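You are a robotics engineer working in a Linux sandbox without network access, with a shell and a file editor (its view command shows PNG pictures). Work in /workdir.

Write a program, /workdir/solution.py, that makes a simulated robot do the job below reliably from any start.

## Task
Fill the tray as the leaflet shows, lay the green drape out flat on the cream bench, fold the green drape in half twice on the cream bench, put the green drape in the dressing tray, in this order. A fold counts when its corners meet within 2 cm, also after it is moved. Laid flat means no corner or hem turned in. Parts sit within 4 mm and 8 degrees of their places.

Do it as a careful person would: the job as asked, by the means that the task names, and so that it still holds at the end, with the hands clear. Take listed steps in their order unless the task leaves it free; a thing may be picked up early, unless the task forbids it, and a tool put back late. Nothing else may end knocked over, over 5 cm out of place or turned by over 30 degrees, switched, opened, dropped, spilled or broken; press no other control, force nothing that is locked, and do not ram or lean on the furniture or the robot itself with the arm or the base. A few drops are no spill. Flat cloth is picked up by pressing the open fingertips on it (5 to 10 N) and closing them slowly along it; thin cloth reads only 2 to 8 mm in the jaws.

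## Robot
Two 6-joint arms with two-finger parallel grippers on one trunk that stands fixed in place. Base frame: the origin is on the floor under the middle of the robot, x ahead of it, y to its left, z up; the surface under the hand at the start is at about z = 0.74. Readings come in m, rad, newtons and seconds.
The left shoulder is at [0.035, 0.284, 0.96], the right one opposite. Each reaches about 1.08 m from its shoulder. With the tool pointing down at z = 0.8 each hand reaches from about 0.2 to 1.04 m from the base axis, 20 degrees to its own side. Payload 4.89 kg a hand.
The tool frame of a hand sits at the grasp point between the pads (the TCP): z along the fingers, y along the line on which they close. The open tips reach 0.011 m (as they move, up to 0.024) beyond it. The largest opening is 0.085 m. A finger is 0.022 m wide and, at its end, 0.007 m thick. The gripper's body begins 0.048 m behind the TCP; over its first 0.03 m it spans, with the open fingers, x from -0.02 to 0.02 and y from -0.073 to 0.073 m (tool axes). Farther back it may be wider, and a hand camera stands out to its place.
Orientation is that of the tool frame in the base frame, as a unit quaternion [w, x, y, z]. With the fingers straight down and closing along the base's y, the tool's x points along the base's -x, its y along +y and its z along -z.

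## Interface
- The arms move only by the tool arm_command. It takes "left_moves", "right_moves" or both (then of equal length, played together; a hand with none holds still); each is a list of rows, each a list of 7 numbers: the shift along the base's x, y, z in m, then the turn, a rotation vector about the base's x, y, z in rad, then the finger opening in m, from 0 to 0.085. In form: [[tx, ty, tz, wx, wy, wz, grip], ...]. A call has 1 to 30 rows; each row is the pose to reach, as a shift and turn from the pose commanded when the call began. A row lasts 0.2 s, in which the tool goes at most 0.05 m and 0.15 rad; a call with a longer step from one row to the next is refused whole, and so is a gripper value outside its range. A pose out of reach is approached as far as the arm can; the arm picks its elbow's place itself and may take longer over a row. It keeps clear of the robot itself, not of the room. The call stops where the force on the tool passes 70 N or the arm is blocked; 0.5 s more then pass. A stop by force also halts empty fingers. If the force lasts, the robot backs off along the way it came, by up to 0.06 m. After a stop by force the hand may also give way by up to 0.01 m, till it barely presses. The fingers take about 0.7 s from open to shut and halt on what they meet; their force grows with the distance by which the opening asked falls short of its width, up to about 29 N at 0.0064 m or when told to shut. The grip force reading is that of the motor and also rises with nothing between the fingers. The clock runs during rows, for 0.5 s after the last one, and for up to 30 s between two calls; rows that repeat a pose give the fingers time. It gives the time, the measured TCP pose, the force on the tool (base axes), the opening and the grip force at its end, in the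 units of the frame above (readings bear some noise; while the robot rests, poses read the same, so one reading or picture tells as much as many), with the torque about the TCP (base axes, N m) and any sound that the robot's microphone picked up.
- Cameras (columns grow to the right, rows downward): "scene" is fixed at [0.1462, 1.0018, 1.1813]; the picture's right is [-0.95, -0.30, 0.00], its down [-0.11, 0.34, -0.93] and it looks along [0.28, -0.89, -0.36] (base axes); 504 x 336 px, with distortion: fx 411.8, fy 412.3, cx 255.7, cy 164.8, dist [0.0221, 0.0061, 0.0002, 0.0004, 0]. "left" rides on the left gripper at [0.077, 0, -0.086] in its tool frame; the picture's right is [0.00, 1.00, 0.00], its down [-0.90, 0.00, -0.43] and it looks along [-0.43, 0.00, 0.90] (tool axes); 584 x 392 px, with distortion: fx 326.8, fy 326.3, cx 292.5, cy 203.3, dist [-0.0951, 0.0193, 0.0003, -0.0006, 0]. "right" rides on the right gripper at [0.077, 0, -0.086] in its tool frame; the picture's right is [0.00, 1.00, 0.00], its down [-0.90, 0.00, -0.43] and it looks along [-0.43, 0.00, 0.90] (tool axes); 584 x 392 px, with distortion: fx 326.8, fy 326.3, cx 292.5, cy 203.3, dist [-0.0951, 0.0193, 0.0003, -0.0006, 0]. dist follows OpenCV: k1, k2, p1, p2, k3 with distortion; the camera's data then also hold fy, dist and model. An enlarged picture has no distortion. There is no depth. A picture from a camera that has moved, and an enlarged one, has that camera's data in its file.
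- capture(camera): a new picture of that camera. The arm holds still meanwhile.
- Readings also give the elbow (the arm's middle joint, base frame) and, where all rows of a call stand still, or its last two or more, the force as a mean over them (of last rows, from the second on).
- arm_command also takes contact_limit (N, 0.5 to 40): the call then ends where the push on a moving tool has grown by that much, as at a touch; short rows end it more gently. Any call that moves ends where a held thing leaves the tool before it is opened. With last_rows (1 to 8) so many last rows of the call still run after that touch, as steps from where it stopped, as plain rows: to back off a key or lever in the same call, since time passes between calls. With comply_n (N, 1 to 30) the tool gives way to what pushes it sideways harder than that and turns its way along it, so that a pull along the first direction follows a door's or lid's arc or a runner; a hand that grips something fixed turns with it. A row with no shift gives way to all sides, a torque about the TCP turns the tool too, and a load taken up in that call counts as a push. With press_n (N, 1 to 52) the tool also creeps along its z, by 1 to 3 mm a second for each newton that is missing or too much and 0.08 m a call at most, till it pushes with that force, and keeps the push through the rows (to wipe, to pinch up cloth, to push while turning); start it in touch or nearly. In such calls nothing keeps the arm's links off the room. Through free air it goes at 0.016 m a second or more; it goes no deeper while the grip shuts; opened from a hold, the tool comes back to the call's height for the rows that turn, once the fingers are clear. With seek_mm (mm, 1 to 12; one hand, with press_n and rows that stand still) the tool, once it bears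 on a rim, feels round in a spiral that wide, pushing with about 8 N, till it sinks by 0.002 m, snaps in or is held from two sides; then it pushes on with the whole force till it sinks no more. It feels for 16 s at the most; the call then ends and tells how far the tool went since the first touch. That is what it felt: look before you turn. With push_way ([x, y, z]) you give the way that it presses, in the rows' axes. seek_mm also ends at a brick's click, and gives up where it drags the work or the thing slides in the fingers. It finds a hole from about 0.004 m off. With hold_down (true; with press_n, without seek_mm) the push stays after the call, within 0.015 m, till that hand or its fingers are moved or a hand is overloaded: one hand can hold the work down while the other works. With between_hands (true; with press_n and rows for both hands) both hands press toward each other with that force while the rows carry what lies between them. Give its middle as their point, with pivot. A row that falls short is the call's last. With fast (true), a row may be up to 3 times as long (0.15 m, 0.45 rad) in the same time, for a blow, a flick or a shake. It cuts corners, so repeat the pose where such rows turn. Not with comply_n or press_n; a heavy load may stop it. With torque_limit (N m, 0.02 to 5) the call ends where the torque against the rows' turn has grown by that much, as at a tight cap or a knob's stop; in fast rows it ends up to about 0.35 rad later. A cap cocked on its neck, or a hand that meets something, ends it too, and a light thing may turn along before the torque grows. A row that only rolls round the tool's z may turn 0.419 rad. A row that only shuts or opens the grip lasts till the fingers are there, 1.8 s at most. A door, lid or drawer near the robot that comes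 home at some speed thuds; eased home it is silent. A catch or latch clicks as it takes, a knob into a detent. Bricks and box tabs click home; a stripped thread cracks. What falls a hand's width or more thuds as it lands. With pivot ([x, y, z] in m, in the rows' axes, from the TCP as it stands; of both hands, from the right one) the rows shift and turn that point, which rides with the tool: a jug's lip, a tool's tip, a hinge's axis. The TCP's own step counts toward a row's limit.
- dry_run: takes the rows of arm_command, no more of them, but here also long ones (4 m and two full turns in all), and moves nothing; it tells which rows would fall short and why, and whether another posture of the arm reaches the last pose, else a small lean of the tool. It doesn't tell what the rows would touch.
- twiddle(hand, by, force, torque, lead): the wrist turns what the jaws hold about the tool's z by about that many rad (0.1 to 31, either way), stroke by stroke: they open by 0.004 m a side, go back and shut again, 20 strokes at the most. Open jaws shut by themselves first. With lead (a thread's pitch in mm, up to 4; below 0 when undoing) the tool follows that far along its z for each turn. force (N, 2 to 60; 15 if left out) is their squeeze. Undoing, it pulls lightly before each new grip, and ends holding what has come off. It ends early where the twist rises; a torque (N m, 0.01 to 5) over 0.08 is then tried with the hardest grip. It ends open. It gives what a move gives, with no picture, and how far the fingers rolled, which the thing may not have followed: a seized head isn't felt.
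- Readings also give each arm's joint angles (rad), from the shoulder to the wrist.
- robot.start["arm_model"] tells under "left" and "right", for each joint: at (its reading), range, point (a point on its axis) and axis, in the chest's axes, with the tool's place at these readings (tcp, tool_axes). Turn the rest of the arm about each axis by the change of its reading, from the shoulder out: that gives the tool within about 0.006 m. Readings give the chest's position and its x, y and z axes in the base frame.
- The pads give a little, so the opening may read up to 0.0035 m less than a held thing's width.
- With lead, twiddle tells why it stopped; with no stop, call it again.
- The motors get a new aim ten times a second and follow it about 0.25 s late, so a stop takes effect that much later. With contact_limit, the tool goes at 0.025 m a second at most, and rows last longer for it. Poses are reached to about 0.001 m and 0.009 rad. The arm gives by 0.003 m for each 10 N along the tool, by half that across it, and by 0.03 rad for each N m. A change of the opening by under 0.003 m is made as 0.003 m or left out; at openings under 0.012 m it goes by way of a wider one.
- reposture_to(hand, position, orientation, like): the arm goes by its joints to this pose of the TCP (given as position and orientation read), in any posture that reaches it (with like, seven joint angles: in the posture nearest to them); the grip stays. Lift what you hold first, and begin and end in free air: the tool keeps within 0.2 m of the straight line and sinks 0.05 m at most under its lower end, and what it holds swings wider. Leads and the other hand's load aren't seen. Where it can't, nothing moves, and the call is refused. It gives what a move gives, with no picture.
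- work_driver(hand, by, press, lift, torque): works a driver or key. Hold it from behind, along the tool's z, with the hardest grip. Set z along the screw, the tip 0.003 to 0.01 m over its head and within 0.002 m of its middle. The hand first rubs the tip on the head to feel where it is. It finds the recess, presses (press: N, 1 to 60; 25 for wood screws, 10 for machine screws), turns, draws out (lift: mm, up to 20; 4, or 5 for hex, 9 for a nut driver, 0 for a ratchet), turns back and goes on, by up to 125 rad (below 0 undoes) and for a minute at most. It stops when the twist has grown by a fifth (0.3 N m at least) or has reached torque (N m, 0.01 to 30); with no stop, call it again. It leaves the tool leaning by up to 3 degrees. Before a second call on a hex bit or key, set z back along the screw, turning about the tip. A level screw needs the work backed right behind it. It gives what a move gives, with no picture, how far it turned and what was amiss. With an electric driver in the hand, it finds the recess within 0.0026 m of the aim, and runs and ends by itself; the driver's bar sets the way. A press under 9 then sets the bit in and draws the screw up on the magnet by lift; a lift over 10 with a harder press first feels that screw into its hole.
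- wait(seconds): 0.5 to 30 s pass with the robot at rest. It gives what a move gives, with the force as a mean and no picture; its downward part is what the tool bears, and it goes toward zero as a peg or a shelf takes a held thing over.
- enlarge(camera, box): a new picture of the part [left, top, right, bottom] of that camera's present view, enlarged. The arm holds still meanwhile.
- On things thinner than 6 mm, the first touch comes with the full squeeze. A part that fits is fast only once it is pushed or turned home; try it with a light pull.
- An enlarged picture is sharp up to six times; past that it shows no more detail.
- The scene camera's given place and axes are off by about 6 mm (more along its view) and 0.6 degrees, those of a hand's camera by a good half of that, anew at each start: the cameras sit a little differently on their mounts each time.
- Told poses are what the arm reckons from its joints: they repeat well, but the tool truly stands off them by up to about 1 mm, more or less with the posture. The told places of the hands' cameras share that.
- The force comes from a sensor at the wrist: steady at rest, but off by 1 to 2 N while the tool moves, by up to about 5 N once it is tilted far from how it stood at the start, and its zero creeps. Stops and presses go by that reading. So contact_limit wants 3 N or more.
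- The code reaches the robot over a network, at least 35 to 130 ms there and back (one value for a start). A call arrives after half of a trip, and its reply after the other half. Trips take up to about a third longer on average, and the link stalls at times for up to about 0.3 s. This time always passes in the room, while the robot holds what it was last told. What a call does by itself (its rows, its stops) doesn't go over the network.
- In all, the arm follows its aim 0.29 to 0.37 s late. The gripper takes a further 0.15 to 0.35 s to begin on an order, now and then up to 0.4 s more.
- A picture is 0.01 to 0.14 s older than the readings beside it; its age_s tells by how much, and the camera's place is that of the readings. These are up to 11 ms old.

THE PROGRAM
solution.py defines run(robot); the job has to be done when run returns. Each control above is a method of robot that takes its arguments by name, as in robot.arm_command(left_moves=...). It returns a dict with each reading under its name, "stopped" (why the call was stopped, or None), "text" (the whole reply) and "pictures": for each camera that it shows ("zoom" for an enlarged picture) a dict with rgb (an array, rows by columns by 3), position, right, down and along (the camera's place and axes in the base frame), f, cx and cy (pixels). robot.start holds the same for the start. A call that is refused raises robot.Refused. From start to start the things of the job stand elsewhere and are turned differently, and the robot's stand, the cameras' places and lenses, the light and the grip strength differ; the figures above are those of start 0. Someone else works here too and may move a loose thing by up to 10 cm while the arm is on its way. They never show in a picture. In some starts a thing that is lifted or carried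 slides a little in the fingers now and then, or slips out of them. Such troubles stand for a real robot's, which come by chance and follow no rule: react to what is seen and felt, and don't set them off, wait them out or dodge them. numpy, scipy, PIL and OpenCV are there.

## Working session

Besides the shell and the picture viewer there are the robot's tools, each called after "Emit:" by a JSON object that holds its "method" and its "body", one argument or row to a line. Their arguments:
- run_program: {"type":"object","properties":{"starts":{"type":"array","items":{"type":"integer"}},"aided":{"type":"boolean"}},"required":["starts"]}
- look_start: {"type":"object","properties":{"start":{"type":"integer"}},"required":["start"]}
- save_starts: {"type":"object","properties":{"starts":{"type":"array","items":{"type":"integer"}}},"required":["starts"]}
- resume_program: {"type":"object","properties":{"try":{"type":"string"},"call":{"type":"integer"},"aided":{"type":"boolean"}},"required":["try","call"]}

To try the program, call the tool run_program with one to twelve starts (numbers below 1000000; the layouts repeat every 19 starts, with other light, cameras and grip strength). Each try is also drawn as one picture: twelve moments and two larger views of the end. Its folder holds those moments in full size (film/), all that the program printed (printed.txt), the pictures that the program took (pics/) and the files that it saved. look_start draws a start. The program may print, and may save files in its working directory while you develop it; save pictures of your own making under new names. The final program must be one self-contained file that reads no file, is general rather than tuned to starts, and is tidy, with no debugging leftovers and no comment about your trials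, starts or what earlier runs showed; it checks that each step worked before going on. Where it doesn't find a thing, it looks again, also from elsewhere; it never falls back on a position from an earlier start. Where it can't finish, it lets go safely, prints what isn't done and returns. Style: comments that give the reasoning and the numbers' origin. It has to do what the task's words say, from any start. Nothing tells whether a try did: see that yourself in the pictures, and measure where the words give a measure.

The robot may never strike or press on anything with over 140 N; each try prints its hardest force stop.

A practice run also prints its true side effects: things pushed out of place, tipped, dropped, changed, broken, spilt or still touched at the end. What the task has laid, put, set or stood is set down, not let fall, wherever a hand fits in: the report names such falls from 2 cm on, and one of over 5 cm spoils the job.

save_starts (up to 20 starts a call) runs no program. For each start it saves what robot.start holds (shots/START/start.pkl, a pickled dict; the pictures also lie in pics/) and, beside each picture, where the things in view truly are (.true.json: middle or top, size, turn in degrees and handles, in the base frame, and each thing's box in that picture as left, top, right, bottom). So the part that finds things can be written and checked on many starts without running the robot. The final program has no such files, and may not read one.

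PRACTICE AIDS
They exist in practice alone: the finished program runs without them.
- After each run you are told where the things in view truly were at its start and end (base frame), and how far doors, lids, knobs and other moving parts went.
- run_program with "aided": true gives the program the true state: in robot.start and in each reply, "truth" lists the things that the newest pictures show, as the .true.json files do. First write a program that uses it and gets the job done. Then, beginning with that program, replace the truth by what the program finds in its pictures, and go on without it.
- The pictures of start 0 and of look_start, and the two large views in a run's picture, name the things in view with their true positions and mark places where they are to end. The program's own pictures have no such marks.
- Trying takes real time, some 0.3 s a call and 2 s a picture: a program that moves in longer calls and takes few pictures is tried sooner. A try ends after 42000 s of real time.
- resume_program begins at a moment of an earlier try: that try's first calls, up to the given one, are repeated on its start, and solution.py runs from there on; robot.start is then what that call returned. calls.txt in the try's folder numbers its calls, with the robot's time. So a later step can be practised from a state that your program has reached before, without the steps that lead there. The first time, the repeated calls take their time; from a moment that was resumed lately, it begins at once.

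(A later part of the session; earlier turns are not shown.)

```bash
cd /workdir && cat src/40_outline.py; cat src/20_parts.py
```

```text
# ---------------------------------------------------------------- seeing the drape

SIDE = 0.39                 # the drape is a square of this side
CLOTH = BENCH + 0.002

# `ahead` and `behind` are the straight edges that leave a corner anticlockwise and clockwise,
# as vectors; `blunt` is how far the cloth falls short of the point where they would meet.
Corner = namedtuple('Corner', 'index xy angle blunt ahead behind')


def is_green(patch):
    return (patch.tint[..., 0] < -0.23) & (patch.tint[..., 1] < 0.3) & patch.seen


def fit_line(points):
    middle = points.mean(0)
    return middle, np.linalg.svd(points - middle, full_matrices=False)[2][0]


def crossing(a, b):
    along = np.linalg.lstsq(np.array([a[1], -b[1]]).T, b[0] - a[0], rcond=None)[0]
    return a[0] + along[0] * a[1]


class Outline:
    """The drape's border as seen from above, anticlockwise, with a point every 2 mm."""

    STEP = 0.002

    def __init__(self, patch):
        mask = cv2.morphologyEx(is_green(patch).astype(np.uint8), cv2.MORPH_OPEN, np.ones((3, 3)))
        blobs = patch.outlines(mask)
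        self.openness = cv2.contourArea(blobs[0].astype(np.float32)) / SIDE ** 2 if blobs else 0
        if self.openness < 0.05:
            raise Snag('the drape is not to be seen')
        self.patch = patch
        raw = gaussian_filter1d(blobs[0], 1.5, axis=0, mode='wrap')
        raw = np.vstack([raw, raw[:1]])
        length = np.r_[0, np.cumsum(distance(raw[1:], raw[:-1]))]
        steps = np.arange(0, length[-1], self.STEP)
        self.points = np.stack([np.interp(steps, length, raw[:, k]) for k in (0, 1)], -1)
        view = cv2.erode(patch.seen.astype(np.uint8), np.ones((7, 7)), borderValue=0)
        self.whole = bool(view[patch.index(blobs[0])].all())
        moments = cv2.moments(self.points.astype(np.float32))
        self.middle = np.array([moments['m10'], moments['m01']]) / moments['m00']

    def at(self, i):
        return self.points[np.asarray(i) % len(self.points)]

    def straight(self, i, sense):
        """For how many points the border runs on straight from point i. Hems are a bit wavy."""
        for count in range(8, len(self.points) // 2):
            run = self.at(i + sense * np.arange(2, count + 1))
            off = off_segment(run, run[0], run[-1])
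            if off.max() > 0.002 + 0.015 * count * self.STEP:
                tail = max(count - 16, 0)
                return 2 + tail + int(off[tail:].argmax()) if off.argmax() >= tail else count
        return len(self.points) // 2

    def corners(self):
        """All the places where the border turns by roughly a right angle."""
        index = np.arange(len(self.points))
        turn = wrapped(heading((self.at(index + 12) - self.points).T)
                       - heading((self.points - self.at(index - 12)).T))
        found = []
        for i in index[(turn > 55) & (turn == maximum_filter1d(turn, 21, mode='wrap'))]:
            counts = {sense: self.straight(i, sense) for sense in (1, -1)}
            lines = [fit_line(self.at(i + sense * np.arange(3, np.clip(count, 10, 28))))
                     for sense, count in counts.items()]
            xy = crossing(*lines)
            if distance(xy, self.points[i]) < 0.02:
                angle = (heading(lines[1][0] - xy) - heading(lines[0][0] - xy)) % 360
                found.append(Corner(i, xy, angle, distance(self.points, xy).min(),
                                    *[self.at(i + s * count) - xy for s, count in counts.items()]))
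        return found

    def nearest(self, xy):
        return int(distance(self.points, xy).argmin())

    def inward(self, i, reach=20):
        """The way into the cloth at point i; at a corner, its bisector."""
        return turned(unit(self.at(i + reach) - self.at(i - reach)), 90)

    def roughness(self, xy):
        """How much the shade varies around a place: little where the cloth lies smooth."""
        shade = np.log(self.patch.rgb[..., 1] + 4)[distance(self.patch.xy, xy) < 0.02]
        return shade.std()

    def box(self):
        """The corners of the four-sided figure that fits the border, from near right on."""
        rough = cv2.boxPoints(cv2.minAreaRect(self.points.astype(np.float32))).astype(float)
        rough = np.array(sorted(rough, key=lambda xy: heading(xy - rough.mean(0))))
        lines = []
        for a, b in zip(rough, np.roll(rough, -1, 0)):
            near = self.points[off_segment(self.points, a + (b - a) * 0.2, b - (b - a) * 0.2) < 0.025]
            if len(near) < 10:
                return rough
            lines.append(fit_line(near))
        return np.array([crossing(lines[i - 1], lines[i]) for i in range(4)])

    def tips(self):
        """The cloth's own corners, in the same order. Hems bulge, so they differ from the box's."""
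        box = self.box()
        return np.array([self.points[np.argmax(self.points @ (xy - box.mean(0)))] for xy in box])

    def middle_line(self, *corners):
        """From the middle between the first two of these corners to that between the other two."""
        a, b = self.tips()[list(corners)].reshape(2, 2, 2).mean(1)
        line = a, unit(b - a)
        return [crossing(line, fit_line(self.points[distance(self.points, self.at(self.nearest(xy))) < 0.03]))
                for xy in (a, b)]

    def shear(self):
        """How far the near side is shifted to the left of the far side."""
        near_right, far_right, far_left, near_left = self.tips()
        across = unit(far_left + near_left - far_right - near_right)
        return (near_right + near_left - far_right - far_left) @ across / 2

    def sides(self):
        """The lengths of the right, far, left and near side."""
        box = self.box()
        return distance(box, np.roll(box, -1, 0))

    def flaw(self):
        """How far the border and its four-sided figure stray from each other, at the most."""
        box = self.box()
        stray = np.min([off_segment(self.points, box[i - 1], box[i]) for i in range(4)], 0)
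        return max(stray.max(), *(distance(self.points, corner).min() for corner in box))

    def is_box(self, depth, width, flaw):
        """Whether it is a neat rectangle; depth (along x) and width are each (least, most)."""
        sides = self.sides()
        return (depth[0] < sides[::2].min() and sides[::2].max() < depth[1]
                and width[0] < sides[1::2].min() and sides[1::2].max() < width[1] and self.flaw() < flaw)


class CloseUp:
    """The border around one corner of the drape in an enlarged picture, with a point every 0.2 mm."""

    def __init__(self, picture, xy, half, z):
        patch = picture.around(xy, half, z, 0.0002)
        green = is_green(patch)
        if green.mean() < 0.02:
            raise Snag('the corner of the drape is not where it was')
        # 1 on the cloth and about 0 beside it.
        share = gaussian_filter(patch.tint[..., 0], 1) / np.median(patch.tint[green, 0])
        points = gaussian_filter1d(patch.outlines(green & (share > 0.5))[0], 1.5, axis=0, mode='wrap')
        turn = wrapped(heading((np.roll(points, -6, 0) - points).T) - heading((points - np.roll(points, 6, 0)).T))
        view = cv2.erode(patch.seen.astype(np.uint8), np.ones((21, 21)), borderValue=0)
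        inside = view[patch.index(points)] > 0
        # The tray's steel mirrors the cloth, but blurred: beside a true border the green ends at once.
        crisp = minimum_filter(share, 9)[patch.index(points)] < 0.36
        self.points = points[inside]
        self.steps = points[inside & crisp & (turn > 45) & (turn == maximum_filter1d(turn, 13, mode='wrap'))]
        if not len(self.points):
            raise Snag('the corner of the drape is not where it was')
        origin, _ = picture.place()
        # What stands higher than z seems shifted along y by this much for each metre.
        self.slope = (xy[1] - origin[1]) / (origin[2] - z)

    def tip(self, way):
        return self.points[np.argmax(self.points @ toward(way))]

    def rightmost(self, x):
        """The least y of the border up to about that x."""
        return self.points[self.points[:, 0] < max(x, self.points[:, 0].min()) + 0.001, 1].min()


def is_square(corner):
    return abs(corner.angle - 90) < 22 and corner.blunt < 0.007


def bisector(corner):
    return unit(unit(corner.ahead) + unit(corner.behind))


def ranked(outline, corners):
    """True corners of the cloth first: they are square, sharp, straight-edged and smooth.

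    Of these, one that points to the near right is the easiest to take."""
    def doubt(c):
        shorter = min(np.linalg.norm(c.ahead), np.linalg.norm(c.behind), 0.06)
        return (abs(c.angle - 90) / 20 + c.blunt / 0.002 - shorter / 0.04
                + outline.roughness(c.xy + 0.03 * bisector(c)) / 0.1 - 1.5 * bisector(c) @ toward(45))
    return sorted(corners, key=doubt)


# ---------------------------------------------------------------- the tray and the parts

# Colours as (tint, spread), with the bench at tint 0.
STEEL = (-0.08, 0.26), (0.25, 0.18)
INSERT_BLUE = (-0.41, 0.70), (0.18, 0.14)
CAP_BLUE = (-0.62, 0.72), (0.32, 0.25)
CAP_YELLOW = (0.15, -1.2), (0.22, 0.65)
CAP_RED = (0.95, 0.05), (0.45, 0.25)

# The tray is 0.27 by 0.40 and 0.022 high, with a floor 0.004 thick. Places in it are taken
# from its middle: the insert fills its right third, and the drape goes beside that.
TRAY_HALF = np.array([0.135, 0.2])
TRAY_TOP, TRAY_FLOOR = BENCH + 0.022, BENCH + 0.004
INSERT_MIDDLE, INSERT_SIZE = np.array([0, -0.135]), np.array([0.262, 0.122])
DRAPE_PLACE = np.array([0, 0.06])

# A part is recognised by its top: the colour, radius and depth of its cap, or a pot's inside.
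# `grasp` is the TCP's height over its foot: the pads take the straight wall near the top.
Part = namedtuple('Part', 'name colour top_radius top_depth radius height grasp hole')
PARTS = [       # in the leaflet's order, each with the hole that the leaflet gives it
    Part('first gallipot', STEEL, 0.0255, 0, 0.025, 0.040, 0.042, (-0.008, -0.112)),
    Part('second gallipot', STEEL, 0.0255, 0, 0.025, 0.040, 0.042, (-0.088, -0.112)),
    Part('iodine vial', CAP_YELLOW, 0.011, 0.012, 0.016, 0.078, 0.055, (0.082, -0.105)),
    Part('spirit vial', CAP_BLUE, 0.011, 0.012, 0.016, 0.078, 0.055, (0.082, -0.165)),
    Part('suture tube', CAP_RED, 0.013, 0.012, 0.013, 0.077, 0.055, (-0.048, -0.172)),
]
HOLES = np.array([part.hole for part in PARTS])
HOVER = BENCH + 0.135       # a TCP at this height has its fingertips 35 mm over the vials


class Tray:
    def __init__(self, middle, yaw):
        self.middle, self.yaw = middle, yaw

    def at(self, xy):
        return self.middle + turned(xy, self.yaw)

    def gap(self, xy):
        """How far outside the tray's rim these points are; below 0 inside it."""
        return np.max(np.abs(turned(xy - self.middle, -self.yaw)) - TRAY_HALF, -1)

    def ground(self, xy):
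        """The height of what a thing at that place rests on."""
        if self.gap(xy) > 0:
            return BENCH
        on_insert = turned(xy - self.middle, -self.yaw)[1] < INSERT_MIDDLE[1] + INSERT_SIZE[1] / 2
        return TRAY_TOP if on_insert else TRAY_FLOOR


def find_insert(picture):
    """The tray's place to some 5 mm, from the outline of its blue insert."""
    patch = Patch(picture, (0.3, -0.75), (1.15, 0.1), TRAY_TOP, 0.002)
    mask = cv2.morphologyEx((patch.like(INSERT_BLUE) > 0.3).astype(np.uint8), cv2.MORPH_CLOSE,
                            np.ones((3, 3)))
    for outline in patch.outlines(mask)[:4]:
        middle, size, angle = cv2.minAreaRect(outline.astype(np.float32))
        if np.abs(sorted(size, reverse=True) - INSERT_SIZE).max() < 0.025:
            yaw = (angle + (90 if size[0] > size[1] else 0)) % 180 - 90
            return Tray(middle - turned(INSERT_MIDDLE, yaw), yaw)
    return None


def find_hole(picture, part, guess, leeway):
    def not_insert(patch):
        blue = patch.rgb[..., 2] - patch.rgb[..., 0]
        return np.clip(1 - blue / max(np.percentile(blue, 70), 1), 0, 1)

    xy, step = match_round(picture, guess, TRAY_TOP, part.radius + 0.0012, TRAY_TOP - TRAY_FLOOR,
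                           leeway, not_insert, hollow=True)
    return xy if step > 0.3 else None


def find_top(picture, part, guess, leeway, foot=BENCH):
    xy, step = match_round(picture, guess, foot + part.height, part.top_radius, part.top_depth,
                           leeway, lambda patch: patch.like(part.colour))
    return xy if step > 0.45 else None


def find_discs(patch, part, allowed):
    """Where a survey shows that part's top: a disc of its colour with none of it around."""
    reach = int((part.top_radius + 0.012) / patch.pixel)
    away = np.hypot(*np.mgrid[-reach:reach + 1, -reach:reach + 1]) * patch.pixel
    disc, ring = away < part.top_radius - 0.001, away > part.top_radius + 0.004
    score = cv2.filter2D(patch.like(part.colour), -1, disc / disc.sum() - ring / ring.sum())
    score[~allowed] = 0
    found = []
    while score.max() > 0.55:
        found.append(patch.xy[np.unravel_index(score.argmax(), score.shape)])
        score[distance(patch.xy, found[-1]) < 0.04] = 0
    return found


def edges(image, faint):
    """Edges as complex numbers of twice their angle, so that light and dark count alike.

    Their size goes from 0 to 1 as the step for each pixel passes `faint`."""
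    image = np.atleast_3d(image).astype(np.float32)
    slope = [gaussian_filter(image, (1, 1, 0), order) for order in ((1, 0, 0), (0, 1, 0))]
    field = np.mean((slope[0] + 1j * slope[1]) ** 2, -1)
    return field / (np.abs(field) + faint ** 2)


def find_alike(picture, part, low, high, ground, pixel):
    """Places between those corners that look like the part, upright or on its side, best first.

    It may lie on steel, so its outline is matched, and the colour only of a cap. Each place is
    (match from 0 to 1, middle, heading from its top to its foot or None if it stands)."""
    reach = np.arange(-round(0.05 / pixel), round(0.05 / pixel) + 1) * pixel
    grid, found = np.stack(np.meshgrid(reach, reach, indexing='ij'), -1), []
    for z, headings in ((part.height, [None]), (part.radius, range(0, 360, 6))):
        patch = Patch(picture, low, high, ground + z, pixel)
        seen = cv2.erode(patch.seen.astype(np.uint8), np.ones((7, 7)))
        field, colour = edges(np.log(patch.rgb + 4), 0.012) * seen, patch.like(part.colour)
        scores = []
        for to_foot in headings:
            if to_foot is None:
                shape = cap = distance(grid, 0) < part.top_radius
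            else:
                along, aside = np.moveaxis(turned(grid, -to_foot) + [part.height / 2, 0], -1, 0)
                # A vial reaches its full width two cap depths under its top.
                width = np.interp(along, [1.4 * part.top_depth, 2 * part.top_depth],
                                  [part.top_radius, part.radius])
                shape = (along > 0) & (along < part.height) & (np.abs(aside) < width)
                cap = shape & (along < part.top_depth)
            rim = edges(shape, 0.3)
            rim /= np.abs(rim).sum()
            if to_foot is not None and not part.top_depth:
                # A lying pot looks nearly square, but its highlights run along its axis.
                rim = 0.7 * rim - 0.5 * np.exp(2j * np.radians(to_foot)) * shape / shape.sum()
            score = fftconvolve(field, np.conj(rim)[::-1, ::-1], 'same').real
            if part.top_depth:
                score = (score + cv2.filter2D(colour, -1, cap / cap.sum())) / 2
            scores.append(score)
        best, which = np.max(scores, 0), np.argmax(scores, 0)
        peaks = np.argwhere((best > 0.4) & (best == maximum_filter(best, len(reach) // 2)))
        found += [(best[i, j], patch.xy[i, j], headings[which[i, j]]) for i, j in peaks]
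    return sorted(found, key=lambda place: -place[0])


def find_changed(picture, before, part, low, high):
    """Where the part may have got to: places that look like it, and did not look so before."""
    now, then = [Patch(p, low, high, BENCH + part.radius, 0.002) for p in (picture, before)]
    both, ratio = now.seen & then.seen, np.log((now.rgb + 4) / (then.rgb + 4))
    # The median is the change of exposure. What stood still differs by up to 0.06, a part by 0.12 or more.
    change = gaussian_filter(np.abs(ratio - np.median(ratio[both], 0)).mean(-1) * both, 7)
    places = [(match, change[now.index(xy)], xy)
              for match, xy, _ in find_alike(picture, part, low, high, BENCH, 0.002)]
    places.sort(key=lambda place: -place[0] - 3 * min(place[1], 0.2))
    return [xy for _, changed_by, xy in places if changed_by > 0.08]


def find_front(picture, guess_y):
    """The x of the bench's front edge: the nearest line behind which all is cream."""
    patch = Patch(picture, (0.3, guess_y - 0.25), (0.7, guess_y + 0.45), BENCH, 0.001)
    cream = patch.like(((0, 0), (0.08, 0.09))).sum(1) / np.maximum(patch.seen.sum(1), 1)
    rising = gaussian_filter1d(cream, 2, order=1)
    return patch.xy[np.argmax(rising > 0.6 * rising.max()) + 2, 0, 0]
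```

```bash
cd /workdir && cat src/30_fill.py; diff dev/src_070/50_drape.py src/50_drape.py
```

```text
class Bench:
    """The robot at its work place: the arms, their cameras, and where bench and tray are."""

    def __init__(self, robot):
        self.arms = Arms(robot)
        self.eyes = {hand: Eye(self.arms, hand) for hand in HANDS}
        self.tray = None
        self.front = None           # the x of the bench's front edge
        self.first_survey = None

    def park(self, hand):
        """Out of the other hand's way and view."""
        self.arms.rise([hand], HOVER)
        now, gap = self.arms.aim[hand], distance(*[self.arms.aim[h][:3] for h in HANDS])
        side, y = (1, 0.55) if hand == 'left' else (-1, self.tray.middle[1] - 0.12)
        # Straight aside first: a wrist that turns within 0.25 of the other would strike it.
        aside = [changed(now, now[:2] + [0, side * 0.14])] if gap < 0.25 else []
        self.arms.go(hand, *aside, pose((0.5, y), 1.05, grip=OPEN))

    def find_tray(self):
        """Look for the tray; a place known more exactly is kept unless the tray has moved."""
        self.arms.rise(['right'], HOVER)
        eye = self.eyes['right']
        for place in ((0.5, -0.33), (0.4, -0.2), (0.4, -0.5), (0.62, -0.33)):
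            picture = eye.look_from(place, 1.3)
            if self.front is None:
                eye.learn_cast(picture)
            tray = find_insert(picture)
            if tray:
                if self.front is None or distance(tray.at(HOLES), self.tray.at(HOLES)).max() > 0.008:
                    self.tray = tray
                return picture
        raise Snag('the tray is not to be seen')

    def learn_right_camera(self, overview):
        """The holes leave 1 mm of play, less than the camera is off: fit it to those holes."""
        eye, sightings = self.eyes['right'], []
        pictures = [eye.look_from(self.tray.at(INSERT_MIDDLE) - 0.11 * toward(yaw), 1.016, yaw)
                    for yaw in (-80, 0, 90)]
        for picture in pictures + [overview]:
            holes = [find_hole(picture, part, self.tray.at(part.hole), 0.018) for part in PARTS]
            which = [i for i, hole in enumerate(holes) if hole is not None]
            if len(which) >= 3:
                sightings.append((picture, which, np.array([holes[i] for i in which])))
        if len(sightings) < 3:
            raise Snag('the holes of the insert are not to be seen')
        self.tray = Tray(*eye.learn_mount(sightings, HOLES, TRAY_TOP))
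        for picture, which, _ in sightings:
            i = which[0]
            hole = find_hole(picture, PARTS[i], self.tray.at(HOLES[i]), 0.018)
            if hole is None or distance(hole, self.tray.at(HOLES[i])) > 0.003:
                eye.mount = np.zeros(6)
                raise Snag('the views of the tray disagree')

    def survey(self, shift=(0, 0)):
        """A picture of the tray and the strip of bench around it."""
        self.arms.rise(['right'], HOVER)
        place = self.tray.middle + [-0.2, 0.05] + shift
        return self.eyes['right'].look_from(place, 1.28, pitch=-15)

    def get_bearings(self):
        self.park('left')
        self.learn_right_camera(self.find_tray())
        self.first_survey = self.survey()
        self.front = find_front(self.first_survey, self.tray.middle[1])


class Filler:
    """Puts the five parts into the insert with the right hand."""

    VIEWPOINTS = (0, 0), (0.1, 0.15), (0.1, -0.15)

    def __init__(self, bench):
        self.bench, self.arms, self.eye = bench, bench.arms, bench.eyes['right']
        self.tried, self.placed = [], []
        self.others = []        # (xy, top height) of what stands about, from the latest survey
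        self.held = None        # the part in the fingers, and the pose in which it was taken

    # -- looking

    def strip(self, more=0):
        """Two corners of the area in which parts are looked for; `more` is for one that rolled off."""
        front, y = self.bench.front, self.bench.tray.middle[1]
        return (front - 0.04, y - 0.42 - more), (front + 0.42 + more, y + 0.6)

    def within(self, xy):
        """On the bench, but off the leaflet behind the tray, which pictures the same parts."""
        back, aside = np.moveaxis(xy - [self.bench.front, self.bench.tray.middle[1]], -1, 0)
        return (back > 0) & ((back < 0.39) | (np.abs(aside) > 0.33))

    def standing(self, picture, part):
        patch = Patch(picture, *self.strip(), BENCH + part.height, 0.0015)
        return find_discs(patch, part, (self.bench.tray.gap(patch.xy) > 0) & self.within(patch.xy))

    def note_others(self, picture, xy):
        self.others = [(other, BENCH + kind.height) for kind in PARTS[1:]
                       for other in self.standing(picture, kind) if distance(other, xy) > 0.03]
        self.others += [(self.bench.tray.at(p.hole), TRAY_FLOOR + p.height) for p in self.placed]

    def locate(self, part):
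        """Where it stands on the bench: first from afar, then from right over it."""
        for shift in self.VIEWPOINTS:
            picture = self.bench.survey(shift)
            for xy in self.standing(picture, part):
                self.note_others(picture, xy)
                for _ in range(3):
                    self.arms.go('right', self.hover(part, xy))
                    guess, xy = xy, find_top(self.eye.look(), part, xy, 0.025)
                    if xy is None:
                        raise Snag(f'the {part.name} is not where it was')
                    if distance(xy, guess) < 0.006:
                        return xy
        raise Snag(f'the {part.name} is not to be seen')

    def inspect(self, part, xy):
        """From right over that place: the part's middle and the heading to its foot, or None."""
        for _ in range(2):
            found = find_alike(self.eye.look_at(xy), part, xy - 0.08, xy + 0.08,
                               self.bench.tray.ground(xy), 0.001)
            # A top seen from above matches well; a lying part may lean on something, and match less.
            found = [(middle, to_foot) for match, middle, to_foot in found
                     if match > (0.65 if to_foot is None else 0.5) and distance(middle, xy) < 0.035]
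            if not found:
                return None
            xy, to_foot = found[0]
        if to_foot is not None and not part.top_depth:
            to_foot = max(to_foot, to_foot + 180, key=lambda way: self.end_shade(part, xy, way))
        return xy, to_foot

    def end_shade(self, pot, xy, way):
        """How bright one end of a lying pot looks; the open end is far darker than the foot."""
        picture = self.eye.look_at(xy, 0.1 * toward(way))
        end = picture.around(xy + pot.height / 2 * toward(way), 0.004,
                             self.bench.tray.ground(xy) + pot.radius, 0.001)
        return end.rgb.mean() / picture.rgb.mean()

    def is_seated(self, part):
        """Seen from aside, the part's top stands well off the hole, which is as round."""
        hole = self.bench.tray.at(part.hole)
        self.arms.rise(['right'], HOVER)
        found = find_alike(self.eye.look_at(hole, (-0.16, 0)), part, hole - 0.06, hole + 0.06,
                           TRAY_FLOOR, 0.001)
        return any(match > 0.6 and to_foot is None and distance(xy, hole) < 0.01
                   for match, xy, to_foot in found)

    # -- handling

    def hover(self, part, xy):
        """Over it, at the yaw at which the open fingers keep clear of the rim and of other parts."""
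        def room(yaw):
            fingers = xy + np.outer([-0.05, 0.05], toward(yaw + 90))
            gaps = [distance(fingers, other).min() - 0.025 for other, _ in self.others]
            return min(0.025, np.abs(self.bench.tray.gap(fingers)).min(), *gaps)
        return pose(xy, HOVER, max((0, 30, -30, 60, -60, 90), key=room), grip=2 * part.radius + 0.024)

    def squeeze(self, part):
        self.arms.grip(['right'], 0)
        self.held = part, self.arms.aim['right']
        if abs(self.arms.width('right') - 2 * part.radius) > 0.0035:
            self.let_go()
            raise Snag(f'the fingers missed the {part.name}')

    def pick(self, part, hover, z):
        """Down to that height, or to just short of what the fingertips meet, and grip."""
        self.arms.go('right', hover)
        if self.arms.go('right', changed(hover, z=z), step=0.02, contact_limit=8):
            self.arms.go('right', changed(self.arms.aim['right'], rise=0.003))
            if self.arms.aim['right'][2] > z + 0.025:
                self.arms.rise(['right'], HOVER)
                raise Snag(f'something is in the way at the {part.name}')
        self.squeeze(part)

    def carry(self, xy, yaw=0):
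        """To that place, 2 cm over whatever is on the way and no higher, in case it slips."""
        part, start = self.held[0], self.arms.aim['right']
        tops = [top for other, top in self.others if off_segment(other, start[:2], xy) < 0.07]
        z = max(tops + [TRAY_TOP]) + 0.02 + part.grasp
        self.arms.go('right', changed(start, z=max(z, start[2])), pose(xy, z, yaw), hold=part.radius)

    def lower(self, z):
        """Down till the part touches, which it should at that height; gives by how much it is higher."""
        self.arms.go('right', changed(self.arms.aim['right'], z=z - 0.004), step=0.005, contact_limit=5,
                     hold=self.held[0].radius)
        return self.arms.aim['right'][2] - z

    def let_go(self):
        part, self.held = self.held[0], None
        self.arms.grip(['right'], 2 * part.radius + 0.016)
        self.arms.rise(['right'], HOVER)

    def put_back(self):
        """After a mishap: set down what is still held where it was taken."""
        if self.held and self.arms.width('right') > self.held[0].radius:
            taken = self.held[1]
            self.carry(taken[:2], taken[YAW])
            self.arms.go('right', changed(taken, z=self.arms.aim['right'][2]))
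            self.lower(taken[2])
            self.let_go()
        self.held = None

    def stand_up(self, part, xy, to_foot):
        """Lay the part on the tray's free floor, grip it aslant there, and turn it upright.

        The hand pitches between 35 and -55 degrees: farther, its camera or its body would touch."""
        stem = max(part.height / 2, 0.031)      # from the foot, which must land before the fingers
        over_ground, spot = TIP + 0.004, self.bench.tray.at((-0.06, 0.09))
        yaw = (to_foot + 90) % 180 - 90
        pitches = (35, -55) if abs(wrapped(to_foot - yaw)) < 90 else (-55, 35)
        lying, upright = [pose(spot, TRAY_FLOOR + over_ground, -90, pitch * toward(-90)) for pitch in pitches]
        hover = pose(xy + (part.height / 2 - stem) * toward(to_foot), HOVER, yaw, grip=2 * part.radius + 0.018)
        self.pick(part, hover, self.bench.tray.ground(xy) + over_ground)
        self.carry(spot, -90)
        self.lower(lying[2])
        self.arms.grip(['right'], 2 * part.radius + 0.008)
        self.arms.go('right', changed(lying, grip=2 * part.radius + 0.008))
        self.squeeze(part)
        self.arms.go('right', changed(lying, rise=0.04), changed(upright, rise=0.04), hold=part.radius)
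        self.lower(TRAY_FLOOR + stem - 0.008)
        self.let_go()
        return spot

    def retrieve(self, part):
        """Where a part stands that has slipped or been moved, once it is upright; else None."""
        for shift in self.VIEWPOINTS:
            picture = self.bench.survey(shift)
            places = [xy for xy in find_changed(picture, self.bench.first_survey, part, *self.strip(0.16))
                      if self.within(xy) and all(distance(xy, self.bench.tray.at(p.hole)) > 0.025
                                                 for p in self.placed)]
            for guess in places[:3]:
                found = self.inspect(part, guess)
                if found:
                    self.note_others(picture, found[0])
                    if found[1] is not None:
                        found = self.inspect(part, self.stand_up(part, *found))
                    if not found or found[1] is not None:
                        raise Snag(f'the {part.name} does not stand')
                    return found[0]
            if self.standing(picture, part):
                break
        return None

    def insert(self, part):
        hole = self.bench.tray.at(part.hole)
        # From a little beyond the hole the camera sees it past the part's foot.
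        self.carry(hole + [0.03 if part.top_depth else 0.045, 0])
        hole = find_hole(self.eye.look(), part, hole, 0.01)
        if hole is None:
            raise Snag(f'the hole for the {part.name} is not where it was')
        self.bench.tray.middle = self.bench.tray.middle + hole - self.bench.tray.at(part.hole)
        above = self.arms.aim['right']
        self.arms.go('right', changed(above, hole), pose(hole, TRAY_TOP + part.grasp + 0.015),
                     step=0.03, hold=part.radius)
        if self.lower(TRAY_FLOOR + part.grasp) > 0.008:
            self.arms.go('right', *[self.arms.aim['right']] * 3, press_n=10, seek_mm=4, hold=part.radius)
            if self.arms.aim['right'][2] - part.grasp > TRAY_TOP - 0.004:
                raise Snag(f'the {part.name} did not go into its hole')
        self.let_go()

    def place(self, part):
        again = part in self.tried
        self.tried.append(part)
        if again:
            self.put_back()
            self.bench.find_tray()
        if not (again and self.is_seated(part)):
            xy = self.retrieve(part) if again else None
            xy = self.locate(part) if xy is None else xy
            in_a_hole = distance(self.bench.tray.at(HOLES), xy).min() < 0.012
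            ground = TRAY_FLOOR if in_a_hole else self.bench.tray.ground(xy)
            self.pick(part, self.hover(part, xy), ground + part.grasp)
            self.insert(part)
            if not self.is_seated(part):
                raise Snag(f'the {part.name} does not sit in its hole')
        self.placed.append(part)

    def check(self):
        """Keep only those as placed that are still seen in their holes."""
        self.bench.park('left')
        self.bench.find_tray()
        self.placed = [part for part in self.placed if self.is_seated(part)]
25a26
>         self.mended = []        # the stages at which the present folds have been laid anew
106,108c107,110
<         flat, steep = views[:2]
<         height = (flat.tip(250) - steep.tip(250))[1] / (flat.slope - steep.slope)
<         return np.linalg.norm([np.ptp(np.vstack(corners)[:, 0]), np.ptp(corners[2][:, 1]), height])
---
>         x, (flat, steep) = np.vstack(corners)[:, 0], views[:2]
>         # The hem may arch behind the corners, so its height is taken no farther back than they lie.
>         height = (flat.rightmost(x.max()) - steep.rightmost(x.max())) / (flat.slope - steep.slope)
>         return np.linalg.norm([np.ptp(x), np.ptp(corners[2][:, 1]), height])
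119,120c121,122
<             # The job allows 0.02; the close-ups measure to about 1 mm.
<             return outline.is_box((0.18, 0.215), (0.18, 0.22), 0.016) and self.mismatch(outline) < 0.019
---
>             # The job allows 0.02, but an inner corner may hide a few mm behind the others.
>             return outline.is_box((0.18, 0.215), (0.18, 0.22), 0.016) and self.mismatch(outline) < 0.0172
159c161,165
<             for hand, path in self.hang_paths(targets, *hang).items():
---
>             hanging = self.hang_paths(targets, *hang)
>             # A dry run lets the hands rub; at the height of their cameras they need 0.15 between them.
>             if distance(*[path[-1][:2] - 0.11 * np.radians(path[-1][TILT]) for path in hanging.values()]) < 0.15:
>                 return False
>             for hand, path in hanging.items():
321,322c327
<                     # Once it has been handled, further layers may lie under the corner.
<                     self.pinch(outline, {'left': target}, {'left': reading}, light=self.let_go_at is not None)
---
>                     self.pinch(outline, {'left': target}, {'left': reading}, light=True)
395c400
<             spans = np.roll((0.19, 0.16, 0.23), -self.misses) if self.stage == 'kite' else (0.16,)
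---
>             spans = np.roll((0.19, 0.23, 0.21), -self.misses) if self.stage == 'kite' else (0.16,)
478c483
<         self.stage = 'halved'
---
>         self.stage, self.mended = 'halved', []
501,504c506,511
<         across, opening, depth, thickness = unit(far_left - far_right), 0.05, 0.033, 0.005
<         outward = turned(across, -90)
<         ends = {'left': (far_left - 0.032 * across, heading(across) - 180),
<                 'right': (far_right + 0.022 * across, heading(across))}
---
>         across, halved = unit(far_left - far_right), self.stage == 'halved'
>         # After a miss it bites deeper, for the inner fold lies some way behind the outer one.
>         depth, thickness = 0.033 + 0.003 * min(self.misses, 2), 0.0025 if halved else 0.005
>         outward, opening = turned(across, -90), depth + 0.014
>         ends = {'left': (outline.at(outline.nearest(far_left - 0.032 * across)), heading(across) - 180),
>                 'right': (outline.at(outline.nearest(far_right + 0.022 * across)), heading(across))}
525c532,550
<         self.check_grip({'left': (0.0036, 0.016), 'right': (0.0045, 0.0105)})
---
>         readings = {'left': (0.0036, 0.016), 'right': (0.0055 if self.misses < 2 else 0.004, 0.0105)}
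>         # Opening, the inner finger would push the packet toward the bench's edge.
>         clear = {hand: changed(p, p[:2] + 0.01 * outward, rise=0.007) for hand, p in self.arms.aim.items()}
>         self.check_grip(dict.fromkeys(HANDS, ANY_LAYERS) if halved else readings, clear)
> 
>     def can_mend(self, outline):
>         """Whether it lies on the bench, folded as often as it should be, and is not mended yet."""
>         share = {'halved': 0.48, 'quartered': 0.25}.get(self.stage)
>         return share and self.stage not in self.mended and abs(outline.openness - share) < 0.06
> 
>     def mend(self, outline):
>         """Hang it by its last fold once more: that takes out ridges and settles the layers."""
>         stage = self.stage
>         self.scoop(outline)
>         hung = self.hang(self.lane()[0], SIDE / 2)
>         if stage == 'halved':
>             self.pull_taut(hung)
>         self.draw_on(hung, self.bench.front + 0.21, 0.014)
>         self.stage, self.mended = stage, self.mended + [stage]
550c575
<                 if self.misses > 2 or not self.is_neat(outline):
---
>                 if self.misses > 3:
551a577,578
>                 elif not self.is_neat(outline):
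>                     (self.mend if self.can_mend(outline) else self.spread)(outline)
```

```bash
cd /workdir && cat dev/probe.py; cat dev/build.sh; cat dev/t46.py; cat dev/t13.py | head -80; grep -n -i -B1 -A4 "short" NOTES* | head -80
```

```text
# ================= dev probe (not part of the final program)
import time as _time
_T0=_time.time(); _TR={}
def _truth(name): return [t for t in _TR.get('last',[]) if name in t['name']]
def _safe(f,*a,**k):
    try: f(*a,**k)
    except Exception as e: log('probe error',repr(e))
def _wrap(cls,name,after=None,before=None):
    f=getattr(cls,name)
    def g(self,*a,**k):
        if before: _safe(before,self,*a,**k)
        r=f(self,*a,**k)
        if after: _safe(after,self,r,*a,**k)
        return r
    setattr(cls,name,g)
class _Spy:
    def __init__(s,r): s._r=r; s.n=0; s.start=r.start; s.Refused=r.Refused; _TR['last']=r.start.get('truth',[]); _TR['spy']=s; s.t=0
    def __getattr__(s,k):
        f=getattr(s._r,k)
        def g(**a):
            o=f(**a); s.n+=1; s.t=o.get('time',s.t)
            if k=='capture' and 'truth' in o: _TR['last']=o['truth']
            if k=='arm_command' and o['stopped'] and 'as much as' not in o['stopped']: log('STOP',o['stopped'][:110],o['left_grip_width'],o['right_grip_width'])
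            if k=='arm_command' and 'out of reach' in o['text']: log('SHORT',[l[:230] for l in o['text'].split('\n') if 'out of reach' in l])
            if k=='arm_command' and 'press_n' in a: _TR.setdefault('press',[]).append([(h[0],round(o[h+'_ft_force'][2],1),round(o[h+'_position'][2]*1000-740,1),round(o[h+'_grip_width']*1000,1)) for h in HANDS if h+'_moves' in a])
            if k=='dry_run' and 'short' in o['text']: log('dry',o['text'][:130])
            return o
        return g
def log(*a):
    with open('log.txt','a') as f: _print('[%d %.0fs]'%(_TR['spy'].n,_TR['spy'].t),*a,file=f)
_print=print
def print(*a): log('>>',*a)
_run=run
def run(robot):
    try: _run(_Spy(robot))
    except Exception as e:
        import traceback; log(traceback.format_exc()); _print('CRASH',repr(e)[:100])
    finally: log('END t',_TR['spy'].t,'real',int(_time.time()-_T0))
mm=lambda v:np.round(np.array(v,float)*1000,1).tolist()
def _near(name,xy):
    T=_truth(name.split()[1 if 'pot' in name else 0]); return min(T,key=lambda t:distance(t['centre'][:2],xy)) if T else None
def _a(s,r): log('tray',s.tray.middle.round(4),round(s.tray.yaw,2),'front',round(s.front,3),'mount',np.degrees(s.eyes['right'].mount[:3]).round(2),mm(s.eyes['right'].mount[3:]))
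_wrap(Bench,'get_bearings',_a)
def _a(s,r,part,*a):
    p=np.array(s.arms.state['right_position']); t=_near(part.name,p[:2]); log('picked',part.name,'err',t and mm(p[:2]-t['centre'][:2]),s.arms.width('right'),'yaw',s.arms.aim['right'][3].round())
_wrap(Filler,'pick',_a)
_wrap(Filler,'lower',lambda s,r,z:log('lowered',mm(r)))
_fa=find_alike
def find_alike(*a):
    r=_fa(*a); _TR['alike']=r; return r
def _a(s,r,part):
    hole=s.bench.tray.at(part.hole); t=_near(part.name,hole)
    log('seated',part.name,r,[(round(float(m),2),int(1000*distance(xy,hole)),h) for m,xy,h in _TR['alike'][:3]],t and (mm(t['centre'][:2]-hole),t['centre'][2],t['tilt']))
_wrap(Filler,'is_seated',_a)
def _a(s,r,part,xy):
    t=_near(part.name,xy); log('inspect',part.name,mm(xy),r and (mm(r[0]),r[1]),[(round(float(m),2),int(1000*distance(q,xy)),h) for m,q,h in _TR['alike'][:3]],t and (mm(t['centre']),t['tilt']))
_wrap(Filler,'inspect',_a)
_wrap(Filler,'stand_up',lambda s,r,*a:log('stood up'))
def _dr():
    t=_truth('green drape'); return t[0] if t else None
def _pairs(c):
    c=np.array(c); D=sorted(distance(c[i],c[j]) for i in range(4) for j in range(i)); return [int(d*1000) for d in D]
def _a(s,o):
    d=_dr(); _TR['n']=_TR.get('n',0)+1; f=s.bench.front; y=s.bench.tray.middle[1]
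    im=o.patch.rgb[:,:,::-1].astype(np.uint8).copy()
    if s.stage in ('kite','open','misfolded'):
        for pr in s.pairs(o)[:1]:
            for i,col in zip(pr,((0,255,255),(255,255,0))): cv2.circle(im,tuple(int(v) for v in o.patch.index(o.at(i))[::-1]),9,col,2)
    import pickle,gzip; pickle.dump(dict(rgb=(o.patch.rgb*cv2.dilate(is_green(o.patch).astype(np.uint8),np.ones((31,31)))[...,None]+(1-cv2.dilate(is_green(o.patch).astype(np.uint8),np.ones((31,31))))[...,None]*np.median(o.patch.rgb[o.patch.seen&~is_green(o.patch)],0)).astype(np.uint8),seen=o.patch.seen,low=o.patch.low,tint=s.bench.eyes['left'].bench_tint,front=f,tray=s.bench.tray.middle,truth=d),gzip.open('top%02d.pkl'%_TR['n'],'wb',1))
    im=cv2.resize(im[30:600,(0 if o.middle[1]<y+.2 else 390):][::-1,::-1][:,-730:],None,fx=.5,fy=.5,interpolation=cv2.INTER_AREA)
    y0=y-.25+(0 if o.middle[1]<y+.2 else .39)+.73
    if d:
        for k,c in enumerate(d['own_corners']):
            q=(int((y0-c[1])*500),int((f+.52-c[0])*500)); cv2.circle(im,q,1,(0,0,255),-1); cv2.putText(im,str(k),(q[0]+3,q[1]-3),0,0.4,(0,0,255))
    cv2.imwrite('top%02d_%d.png'%(_TR['n'],_TR['spy'].n),im)
    log('VIEW',_TR['n'],s.stage,'area %.2f'%(o.openness),'sides',[int(v*1000) for v in o.sides()],'flaw',int(o.flaw()*1000),'shear',round(o.shear()*1000,1),d and ('open',d['lies_open'],'dist',_pairs(d['own_corners'])))
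_wrap(Draper,'view',_a)
_wrap(Draper,'learn_left_camera',lambda s,r:log('left mount',np.degrees(s.bench.eyes['left'].mount[:3]).round(2),mm(s.bench.eyes['left'].mount[3:])))
def _b(s,hands,low=None):
    log('pinch',s.stage,{h:(mm(s.arms.width(h)),int(s.arms.aim[h][YAW]),s.arms.aim[h][TILT].round().tolist()) for h in hands}); log('   press',_TR.pop('press',None))
_wrap(Draper,'check_grip',None,_b)
_wrap(Bench,'__init__',lambda s,r,robot:_TR.update(aided='truth' in robot.start))

_wrap(Draper,'clearance',lambda s,r,f:log('clearance',mm(r),_dr() and mm(min(c[2] for c in _dr()['own_corners'])-BENCH)))
def _a(s,r,t,*a):
    if not r: log('  not possible',{h:(None if q is None else q[:6].round(2).tolist()) for h,q in t.items()})
_wrap(Draper,'possible',_a)

#!/bin/bash
# build.sh [extra dev files]: solution.py = src/*.py + extras
cd /workdir; cat src/*.py "$@" > solution.py; python3 -c "import ast;ast.parse(open('solution.py').read())"
exec(open('/workdir/dev/t45.py').read().split("if __name__")[0])
def new(r,use=(0,2,3),dx=.002,drop3=True,hmin=0):
    V=[r['V'][k] for k in use]; left,above,right=[r['V'][k] for k in (0,2,3)]
    X=[p[np.argmax(p@tw(225))][0] for p,s,_ in V]+[x for p,s,_ in (V[:-1] if drop3 else V) for x in s[:,0]]
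    rm=lambda v,x:v[0][v[0][:,0]<max(x,v[0][:,0].min())+dx,1].min()
    P=[]
    for x in X:
        for side in (left,right):
            h=max(hmin,(rm(side,x)-rm(above,x))/(side[2]-above[2])); P.append((x,rm(above,x)-above[2]*h,h))
    return D(P)*1000
for r in sorted(R,key=lambda r:r['T']):
    e=[est(r,.0015,1,((0,2),(2,3)),0),est(r,.002,1,((0,2),(2,3)),0,last='upto'),new(r),new(r,drop3=False),new(r,use=(0,1,2,3)),new(r,dx=.0015),new(r,hmin=-.001)]
    if r['T']>17 or max(e)>17.5: print(r['f'].ljust(11),r['stage'][0],'%.1f'%r['T'],np.round(e,1),max(r['sides']))
# mock robot: catches Python errors in the cloth moves
exec(open('dev/t12.py').read().split("if __name__")[0])
class Mock(Arms):
    def __init__(s): s.aim={'left':pose((.5,.5),1.05,grip=.08),'right':pose((.5,-.3),1.05,grip=.08)}; s.rows=0; s.maxlean=0
    def width(s,h): return .0025 if getattr(s,"thin",0) else .005
    robot=type('R',(),{'wait':staticmethod(lambda **k:None)})
    def load(s,h): return np.zeros((2,3))
    def can(s,paths):
        try: s._rows(paths,.3,.8); return True
        except Snag: return False
    def move(s,paths,step=.045,hold=None,**o):
        R=s._rows(paths,step); s.rows+=len(R); s.maxlean=max(s.maxlean,np.hypot(R[...,4],R[...,5]).max())
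        for i,h in enumerate(paths): s.aim[h]=R[-1,i].copy()
def setup(f,st):
    o,D,t=outline(f); D.stage=st; D.arms=D.bench.arms=Mock(); D.still_there=lambda *a:True; D.clearance=lambda f:.15; D.arms.thin=st=="kite"; D.bench.find_tray=lambda:None; b,e=D.lane(); D.let_go_at=np.array([e,b[1]]); return o,D
if __name__=='__main__':
  for s,n,st,fn in ((43,2,'heap','lay_kite'),(44,2,'heap','lay_kite'),(43,4,'kite','lay_by_two'),(43,6,'open','lay_by_two'),(43,7,'open','lay_by_two'),(43,8,'open','fold_across'),(43,11,'open','fold_along'),(43,13,'open','pack')):
    o,D=setup(f'runs/029_start{s}/top{n:02d}.pkl',st); r=getattr(D,fn)(o); print(s,n,fn,r,D.stage,D.arms.rows,int(D.arms.maxlean),{h:a.round(2).tolist() for h,a in D.arms.aim.items()})
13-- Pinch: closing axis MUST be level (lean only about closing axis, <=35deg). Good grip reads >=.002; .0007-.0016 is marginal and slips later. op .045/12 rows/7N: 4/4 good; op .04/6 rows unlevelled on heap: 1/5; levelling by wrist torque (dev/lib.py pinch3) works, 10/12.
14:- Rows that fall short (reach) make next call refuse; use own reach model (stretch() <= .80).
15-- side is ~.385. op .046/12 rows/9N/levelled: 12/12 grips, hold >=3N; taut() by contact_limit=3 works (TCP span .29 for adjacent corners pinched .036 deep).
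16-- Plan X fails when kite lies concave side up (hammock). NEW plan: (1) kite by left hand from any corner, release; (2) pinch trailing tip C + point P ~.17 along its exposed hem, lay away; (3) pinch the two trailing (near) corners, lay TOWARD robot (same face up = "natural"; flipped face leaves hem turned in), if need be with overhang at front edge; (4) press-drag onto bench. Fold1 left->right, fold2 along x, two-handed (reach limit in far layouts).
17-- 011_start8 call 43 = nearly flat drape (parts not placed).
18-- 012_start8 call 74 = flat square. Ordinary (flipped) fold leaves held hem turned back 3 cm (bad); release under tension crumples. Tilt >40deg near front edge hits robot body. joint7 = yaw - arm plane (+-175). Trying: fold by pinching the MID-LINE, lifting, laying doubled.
--
36-- 051 (batch A, 4 h, 450 s/round): pump fold 2 only 6/18 good, 5 jams; grid kite hold not better; 125: drape never whole (green beyond bench?); 113 parts lost
37:- 22:30 Dec 28: retrying S-fold (scoop right short side, left hand near, turn -90, natural final lay) with dev/x_scoop.py
38-- 053-055 hem scoop on 2 layers: one-cell V ejects B on lifting; deep scoop crumples. Trying sequential mid-line (far hand lifts tent first): dev/x_tent.py
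39-- 059: TENT fold 2 works: far pinch op46, lift 55 on arc, near hand op36 at z=4mm NO press, inset 27 -> nested 2-cell ridge, D13. Far hand holds 1 cell -> lead it by ~12 mm
40-- 061 tent aim -5/-4 good D14; 060 aim +4/+3: far pinch T-only (2.0) -> B has no ridge, fails => must check far reading after lift & retry
41-- 062 tent with far pinch ON the crease (il .007) holds both at bad aim, D12. -> merge
```

```bash
cd /workdir && tail -n 32 runs/071_start212/log.txt | cut -c1-420; echo ------; grep -h -i "refus" runs/*/log.txt runs/*/printed.txt | cut -c1-260 | sed 's/^\[[0-9]* [0-9]*s\]//' | sort | uniq -c | sort -rn | head -20; echo -----; grep -H "SHORT" runs/0[4-7]*/log.txt | cut -c1-300 | head -30
```

```text
         ~~~~^^^^^^^^^^^^^
  File "solution.py", line 1665, in run
    packed = draper.work()
  File "solution.py", line 1623, in work
    outline = self.view()
  File "solution.py", line 1686, in g
    r=f(self,*a,**k)
  File "solution.py", line 1092, in view
    self.bench.park('left' if in_tray else 'right')
    ~~~~~~~~~~~~~~~^^^^^^^^^^^^^^^^^^^^^^^^^^^^^^^^
  File "solution.py", line 600, in park
    self.arms.go(hand, *aside, pose((0.5, y), 1.05, grip=OPEN))
    ~~~~~~~~~~~~^^^^^^^^^^^^^^^^^^^^^^^^^^^^^^^^^^^^^^^^^^^^^^^
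  File "solution.py", line 245, in go
    return self.move({hand: poses}, **options)
           ~~~~~~~~~^^^^^^^^^^^^^^^^^^^^^^^^^^
  File "solution.py", line 215, in move
    self._step_back(paths)
    ~~~~~~~~~~~~~~~^^^^^^^
  File "solution.py", line 241, in _step_back
    self.state = self.robot.arm_command(**self._relative(hands, back), fast=True)
                 ~~~~~~~~~~~~~~~~~~~~~~^^^^^^^^^^^^^^^^^^^^^^^^^^^^^^^^^^^^^^^^^^
  File "solution.py", line 1695, in g
    o=f(**a); s.n+=1; s.t=o.get('time',s.t)
    return self._answer()
           ~~~~~~~~~~~~^^
Refused: row 1 steps farther than a row can; nothing moved

[502 940s] END t 940.2 real 6047
------
      2 Refused: row 1 steps farther than a row can; nothing moved
      1 CRASH Refused('row 1 steps farther than a row can; nothing moved')
      1  >> Trying again: a move was refused: the controller broke the call off; the robot may have moved
-----
runs/041_start89/log.txt:[25 571s] SHORT ['right hand out of reach, approached as far as the arm can: row 12 (row 12: joint 6 at its end (1 is at the shoulder); short by 0.013 m and 0.122 rad)']
runs/051_start117/log.txt:[390 722s] SHORT ['left hand out of reach, approached as far as the arm can: row 2 (row 2: the arm would meet the other arm; short by 0.025 m and 0.0 rad)']
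runs/051_start121/log.txt:[237 435s] SHORT ['left hand out of reach, approached as far as the arm can: row 2 (row 2: the arm would meet the other arm; short by 0.025 m and 0.0 rad)']
runs/051_start129/log.txt:[605 1264s] SHORT ['right hand out of reach, approached as far as the arm can: row 16 (row 16: the arm would meet the other arm; short by 0.011 m and 0.052 rad)']
runs/055_start89/log.txt:[32 564s] SHORT ['left hand out of reach, approached as far as the arm can: row 9 (row 9: the arm would meet the other arm; short by 0.006 m and 0.07 rad)', 'right hand out of reach, approached as far as the arm can: row 9 (row 9: the arm would meet the other arm; short by 0
runs/064_start132/log.txt:[92 140s] SHORT ["right hand out of reach, approached as far as the arm can: row 10 (row 10: the arm would meet the robot's body; short by 0.014 m and 0.0 rad)"]
runs/064_start132/log.txt:[108 164s] SHORT ["right hand out of reach, approached as far as the arm can: row 9 (row 9: the arm would meet the robot's body; short by 0.008 m and 0.0 rad)"]
runs/070_start186/log.txt:[273 488s] SHORT ['right hand out of reach, approached as far as the arm can: row 7 (row 7: the arm would meet the other arm; short by 0.006 m and 0.0 rad)']
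runs/070_start186/log.txt:[276 493s] SHORT ['right hand out of reach, approached as far as the arm can: row 6 (row 6: the arm would meet the other arm; short by 0.003 m and 0.0 rad)']
runs/070_start190/log.txt:[284 446s] SHORT ['right hand out of reach, approached as far as the arm can: row 12 (row 12: the arm would meet the other arm; short by 0.015 m and 0.017 rad)']
runs/071_start212/log.txt:[494 931s] SHORT ['right hand out of reach, approached as far as the arm can: row 1 (row 1: the arm would meet the other arm; short by 0.008 m and 0.0 rad)']
runs/071_start212/log.txt:[496 933s] SHORT ['right hand out of reach, approached as far as the arm can: row 1 (row 1: the arm would meet the other arm; short by 0.033 m and 0.0 rad)']
runs/071_start212/log.txt:[498 935s] SHORT ['right hand out of reach, approached as far as the arm can: row 2 (row 2: the arm would meet the other arm; short by 0.039 m and 0.0 rad)']
runs/071_start212/log.txt:[500 938s] SHORT ['right hand out of reach, approached as far as the arm can: row 3 (row 3: the arm would meet the other arm; short by 0.042 m and 0.0 rad)']
runs/071_start212/log.txt:[502 940s] SHORT ['right hand out of reach, approached as far as the arm can: row 4 (row 4: the arm would meet the other arm; short by 0.041 m and 0.0 rad)']
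```

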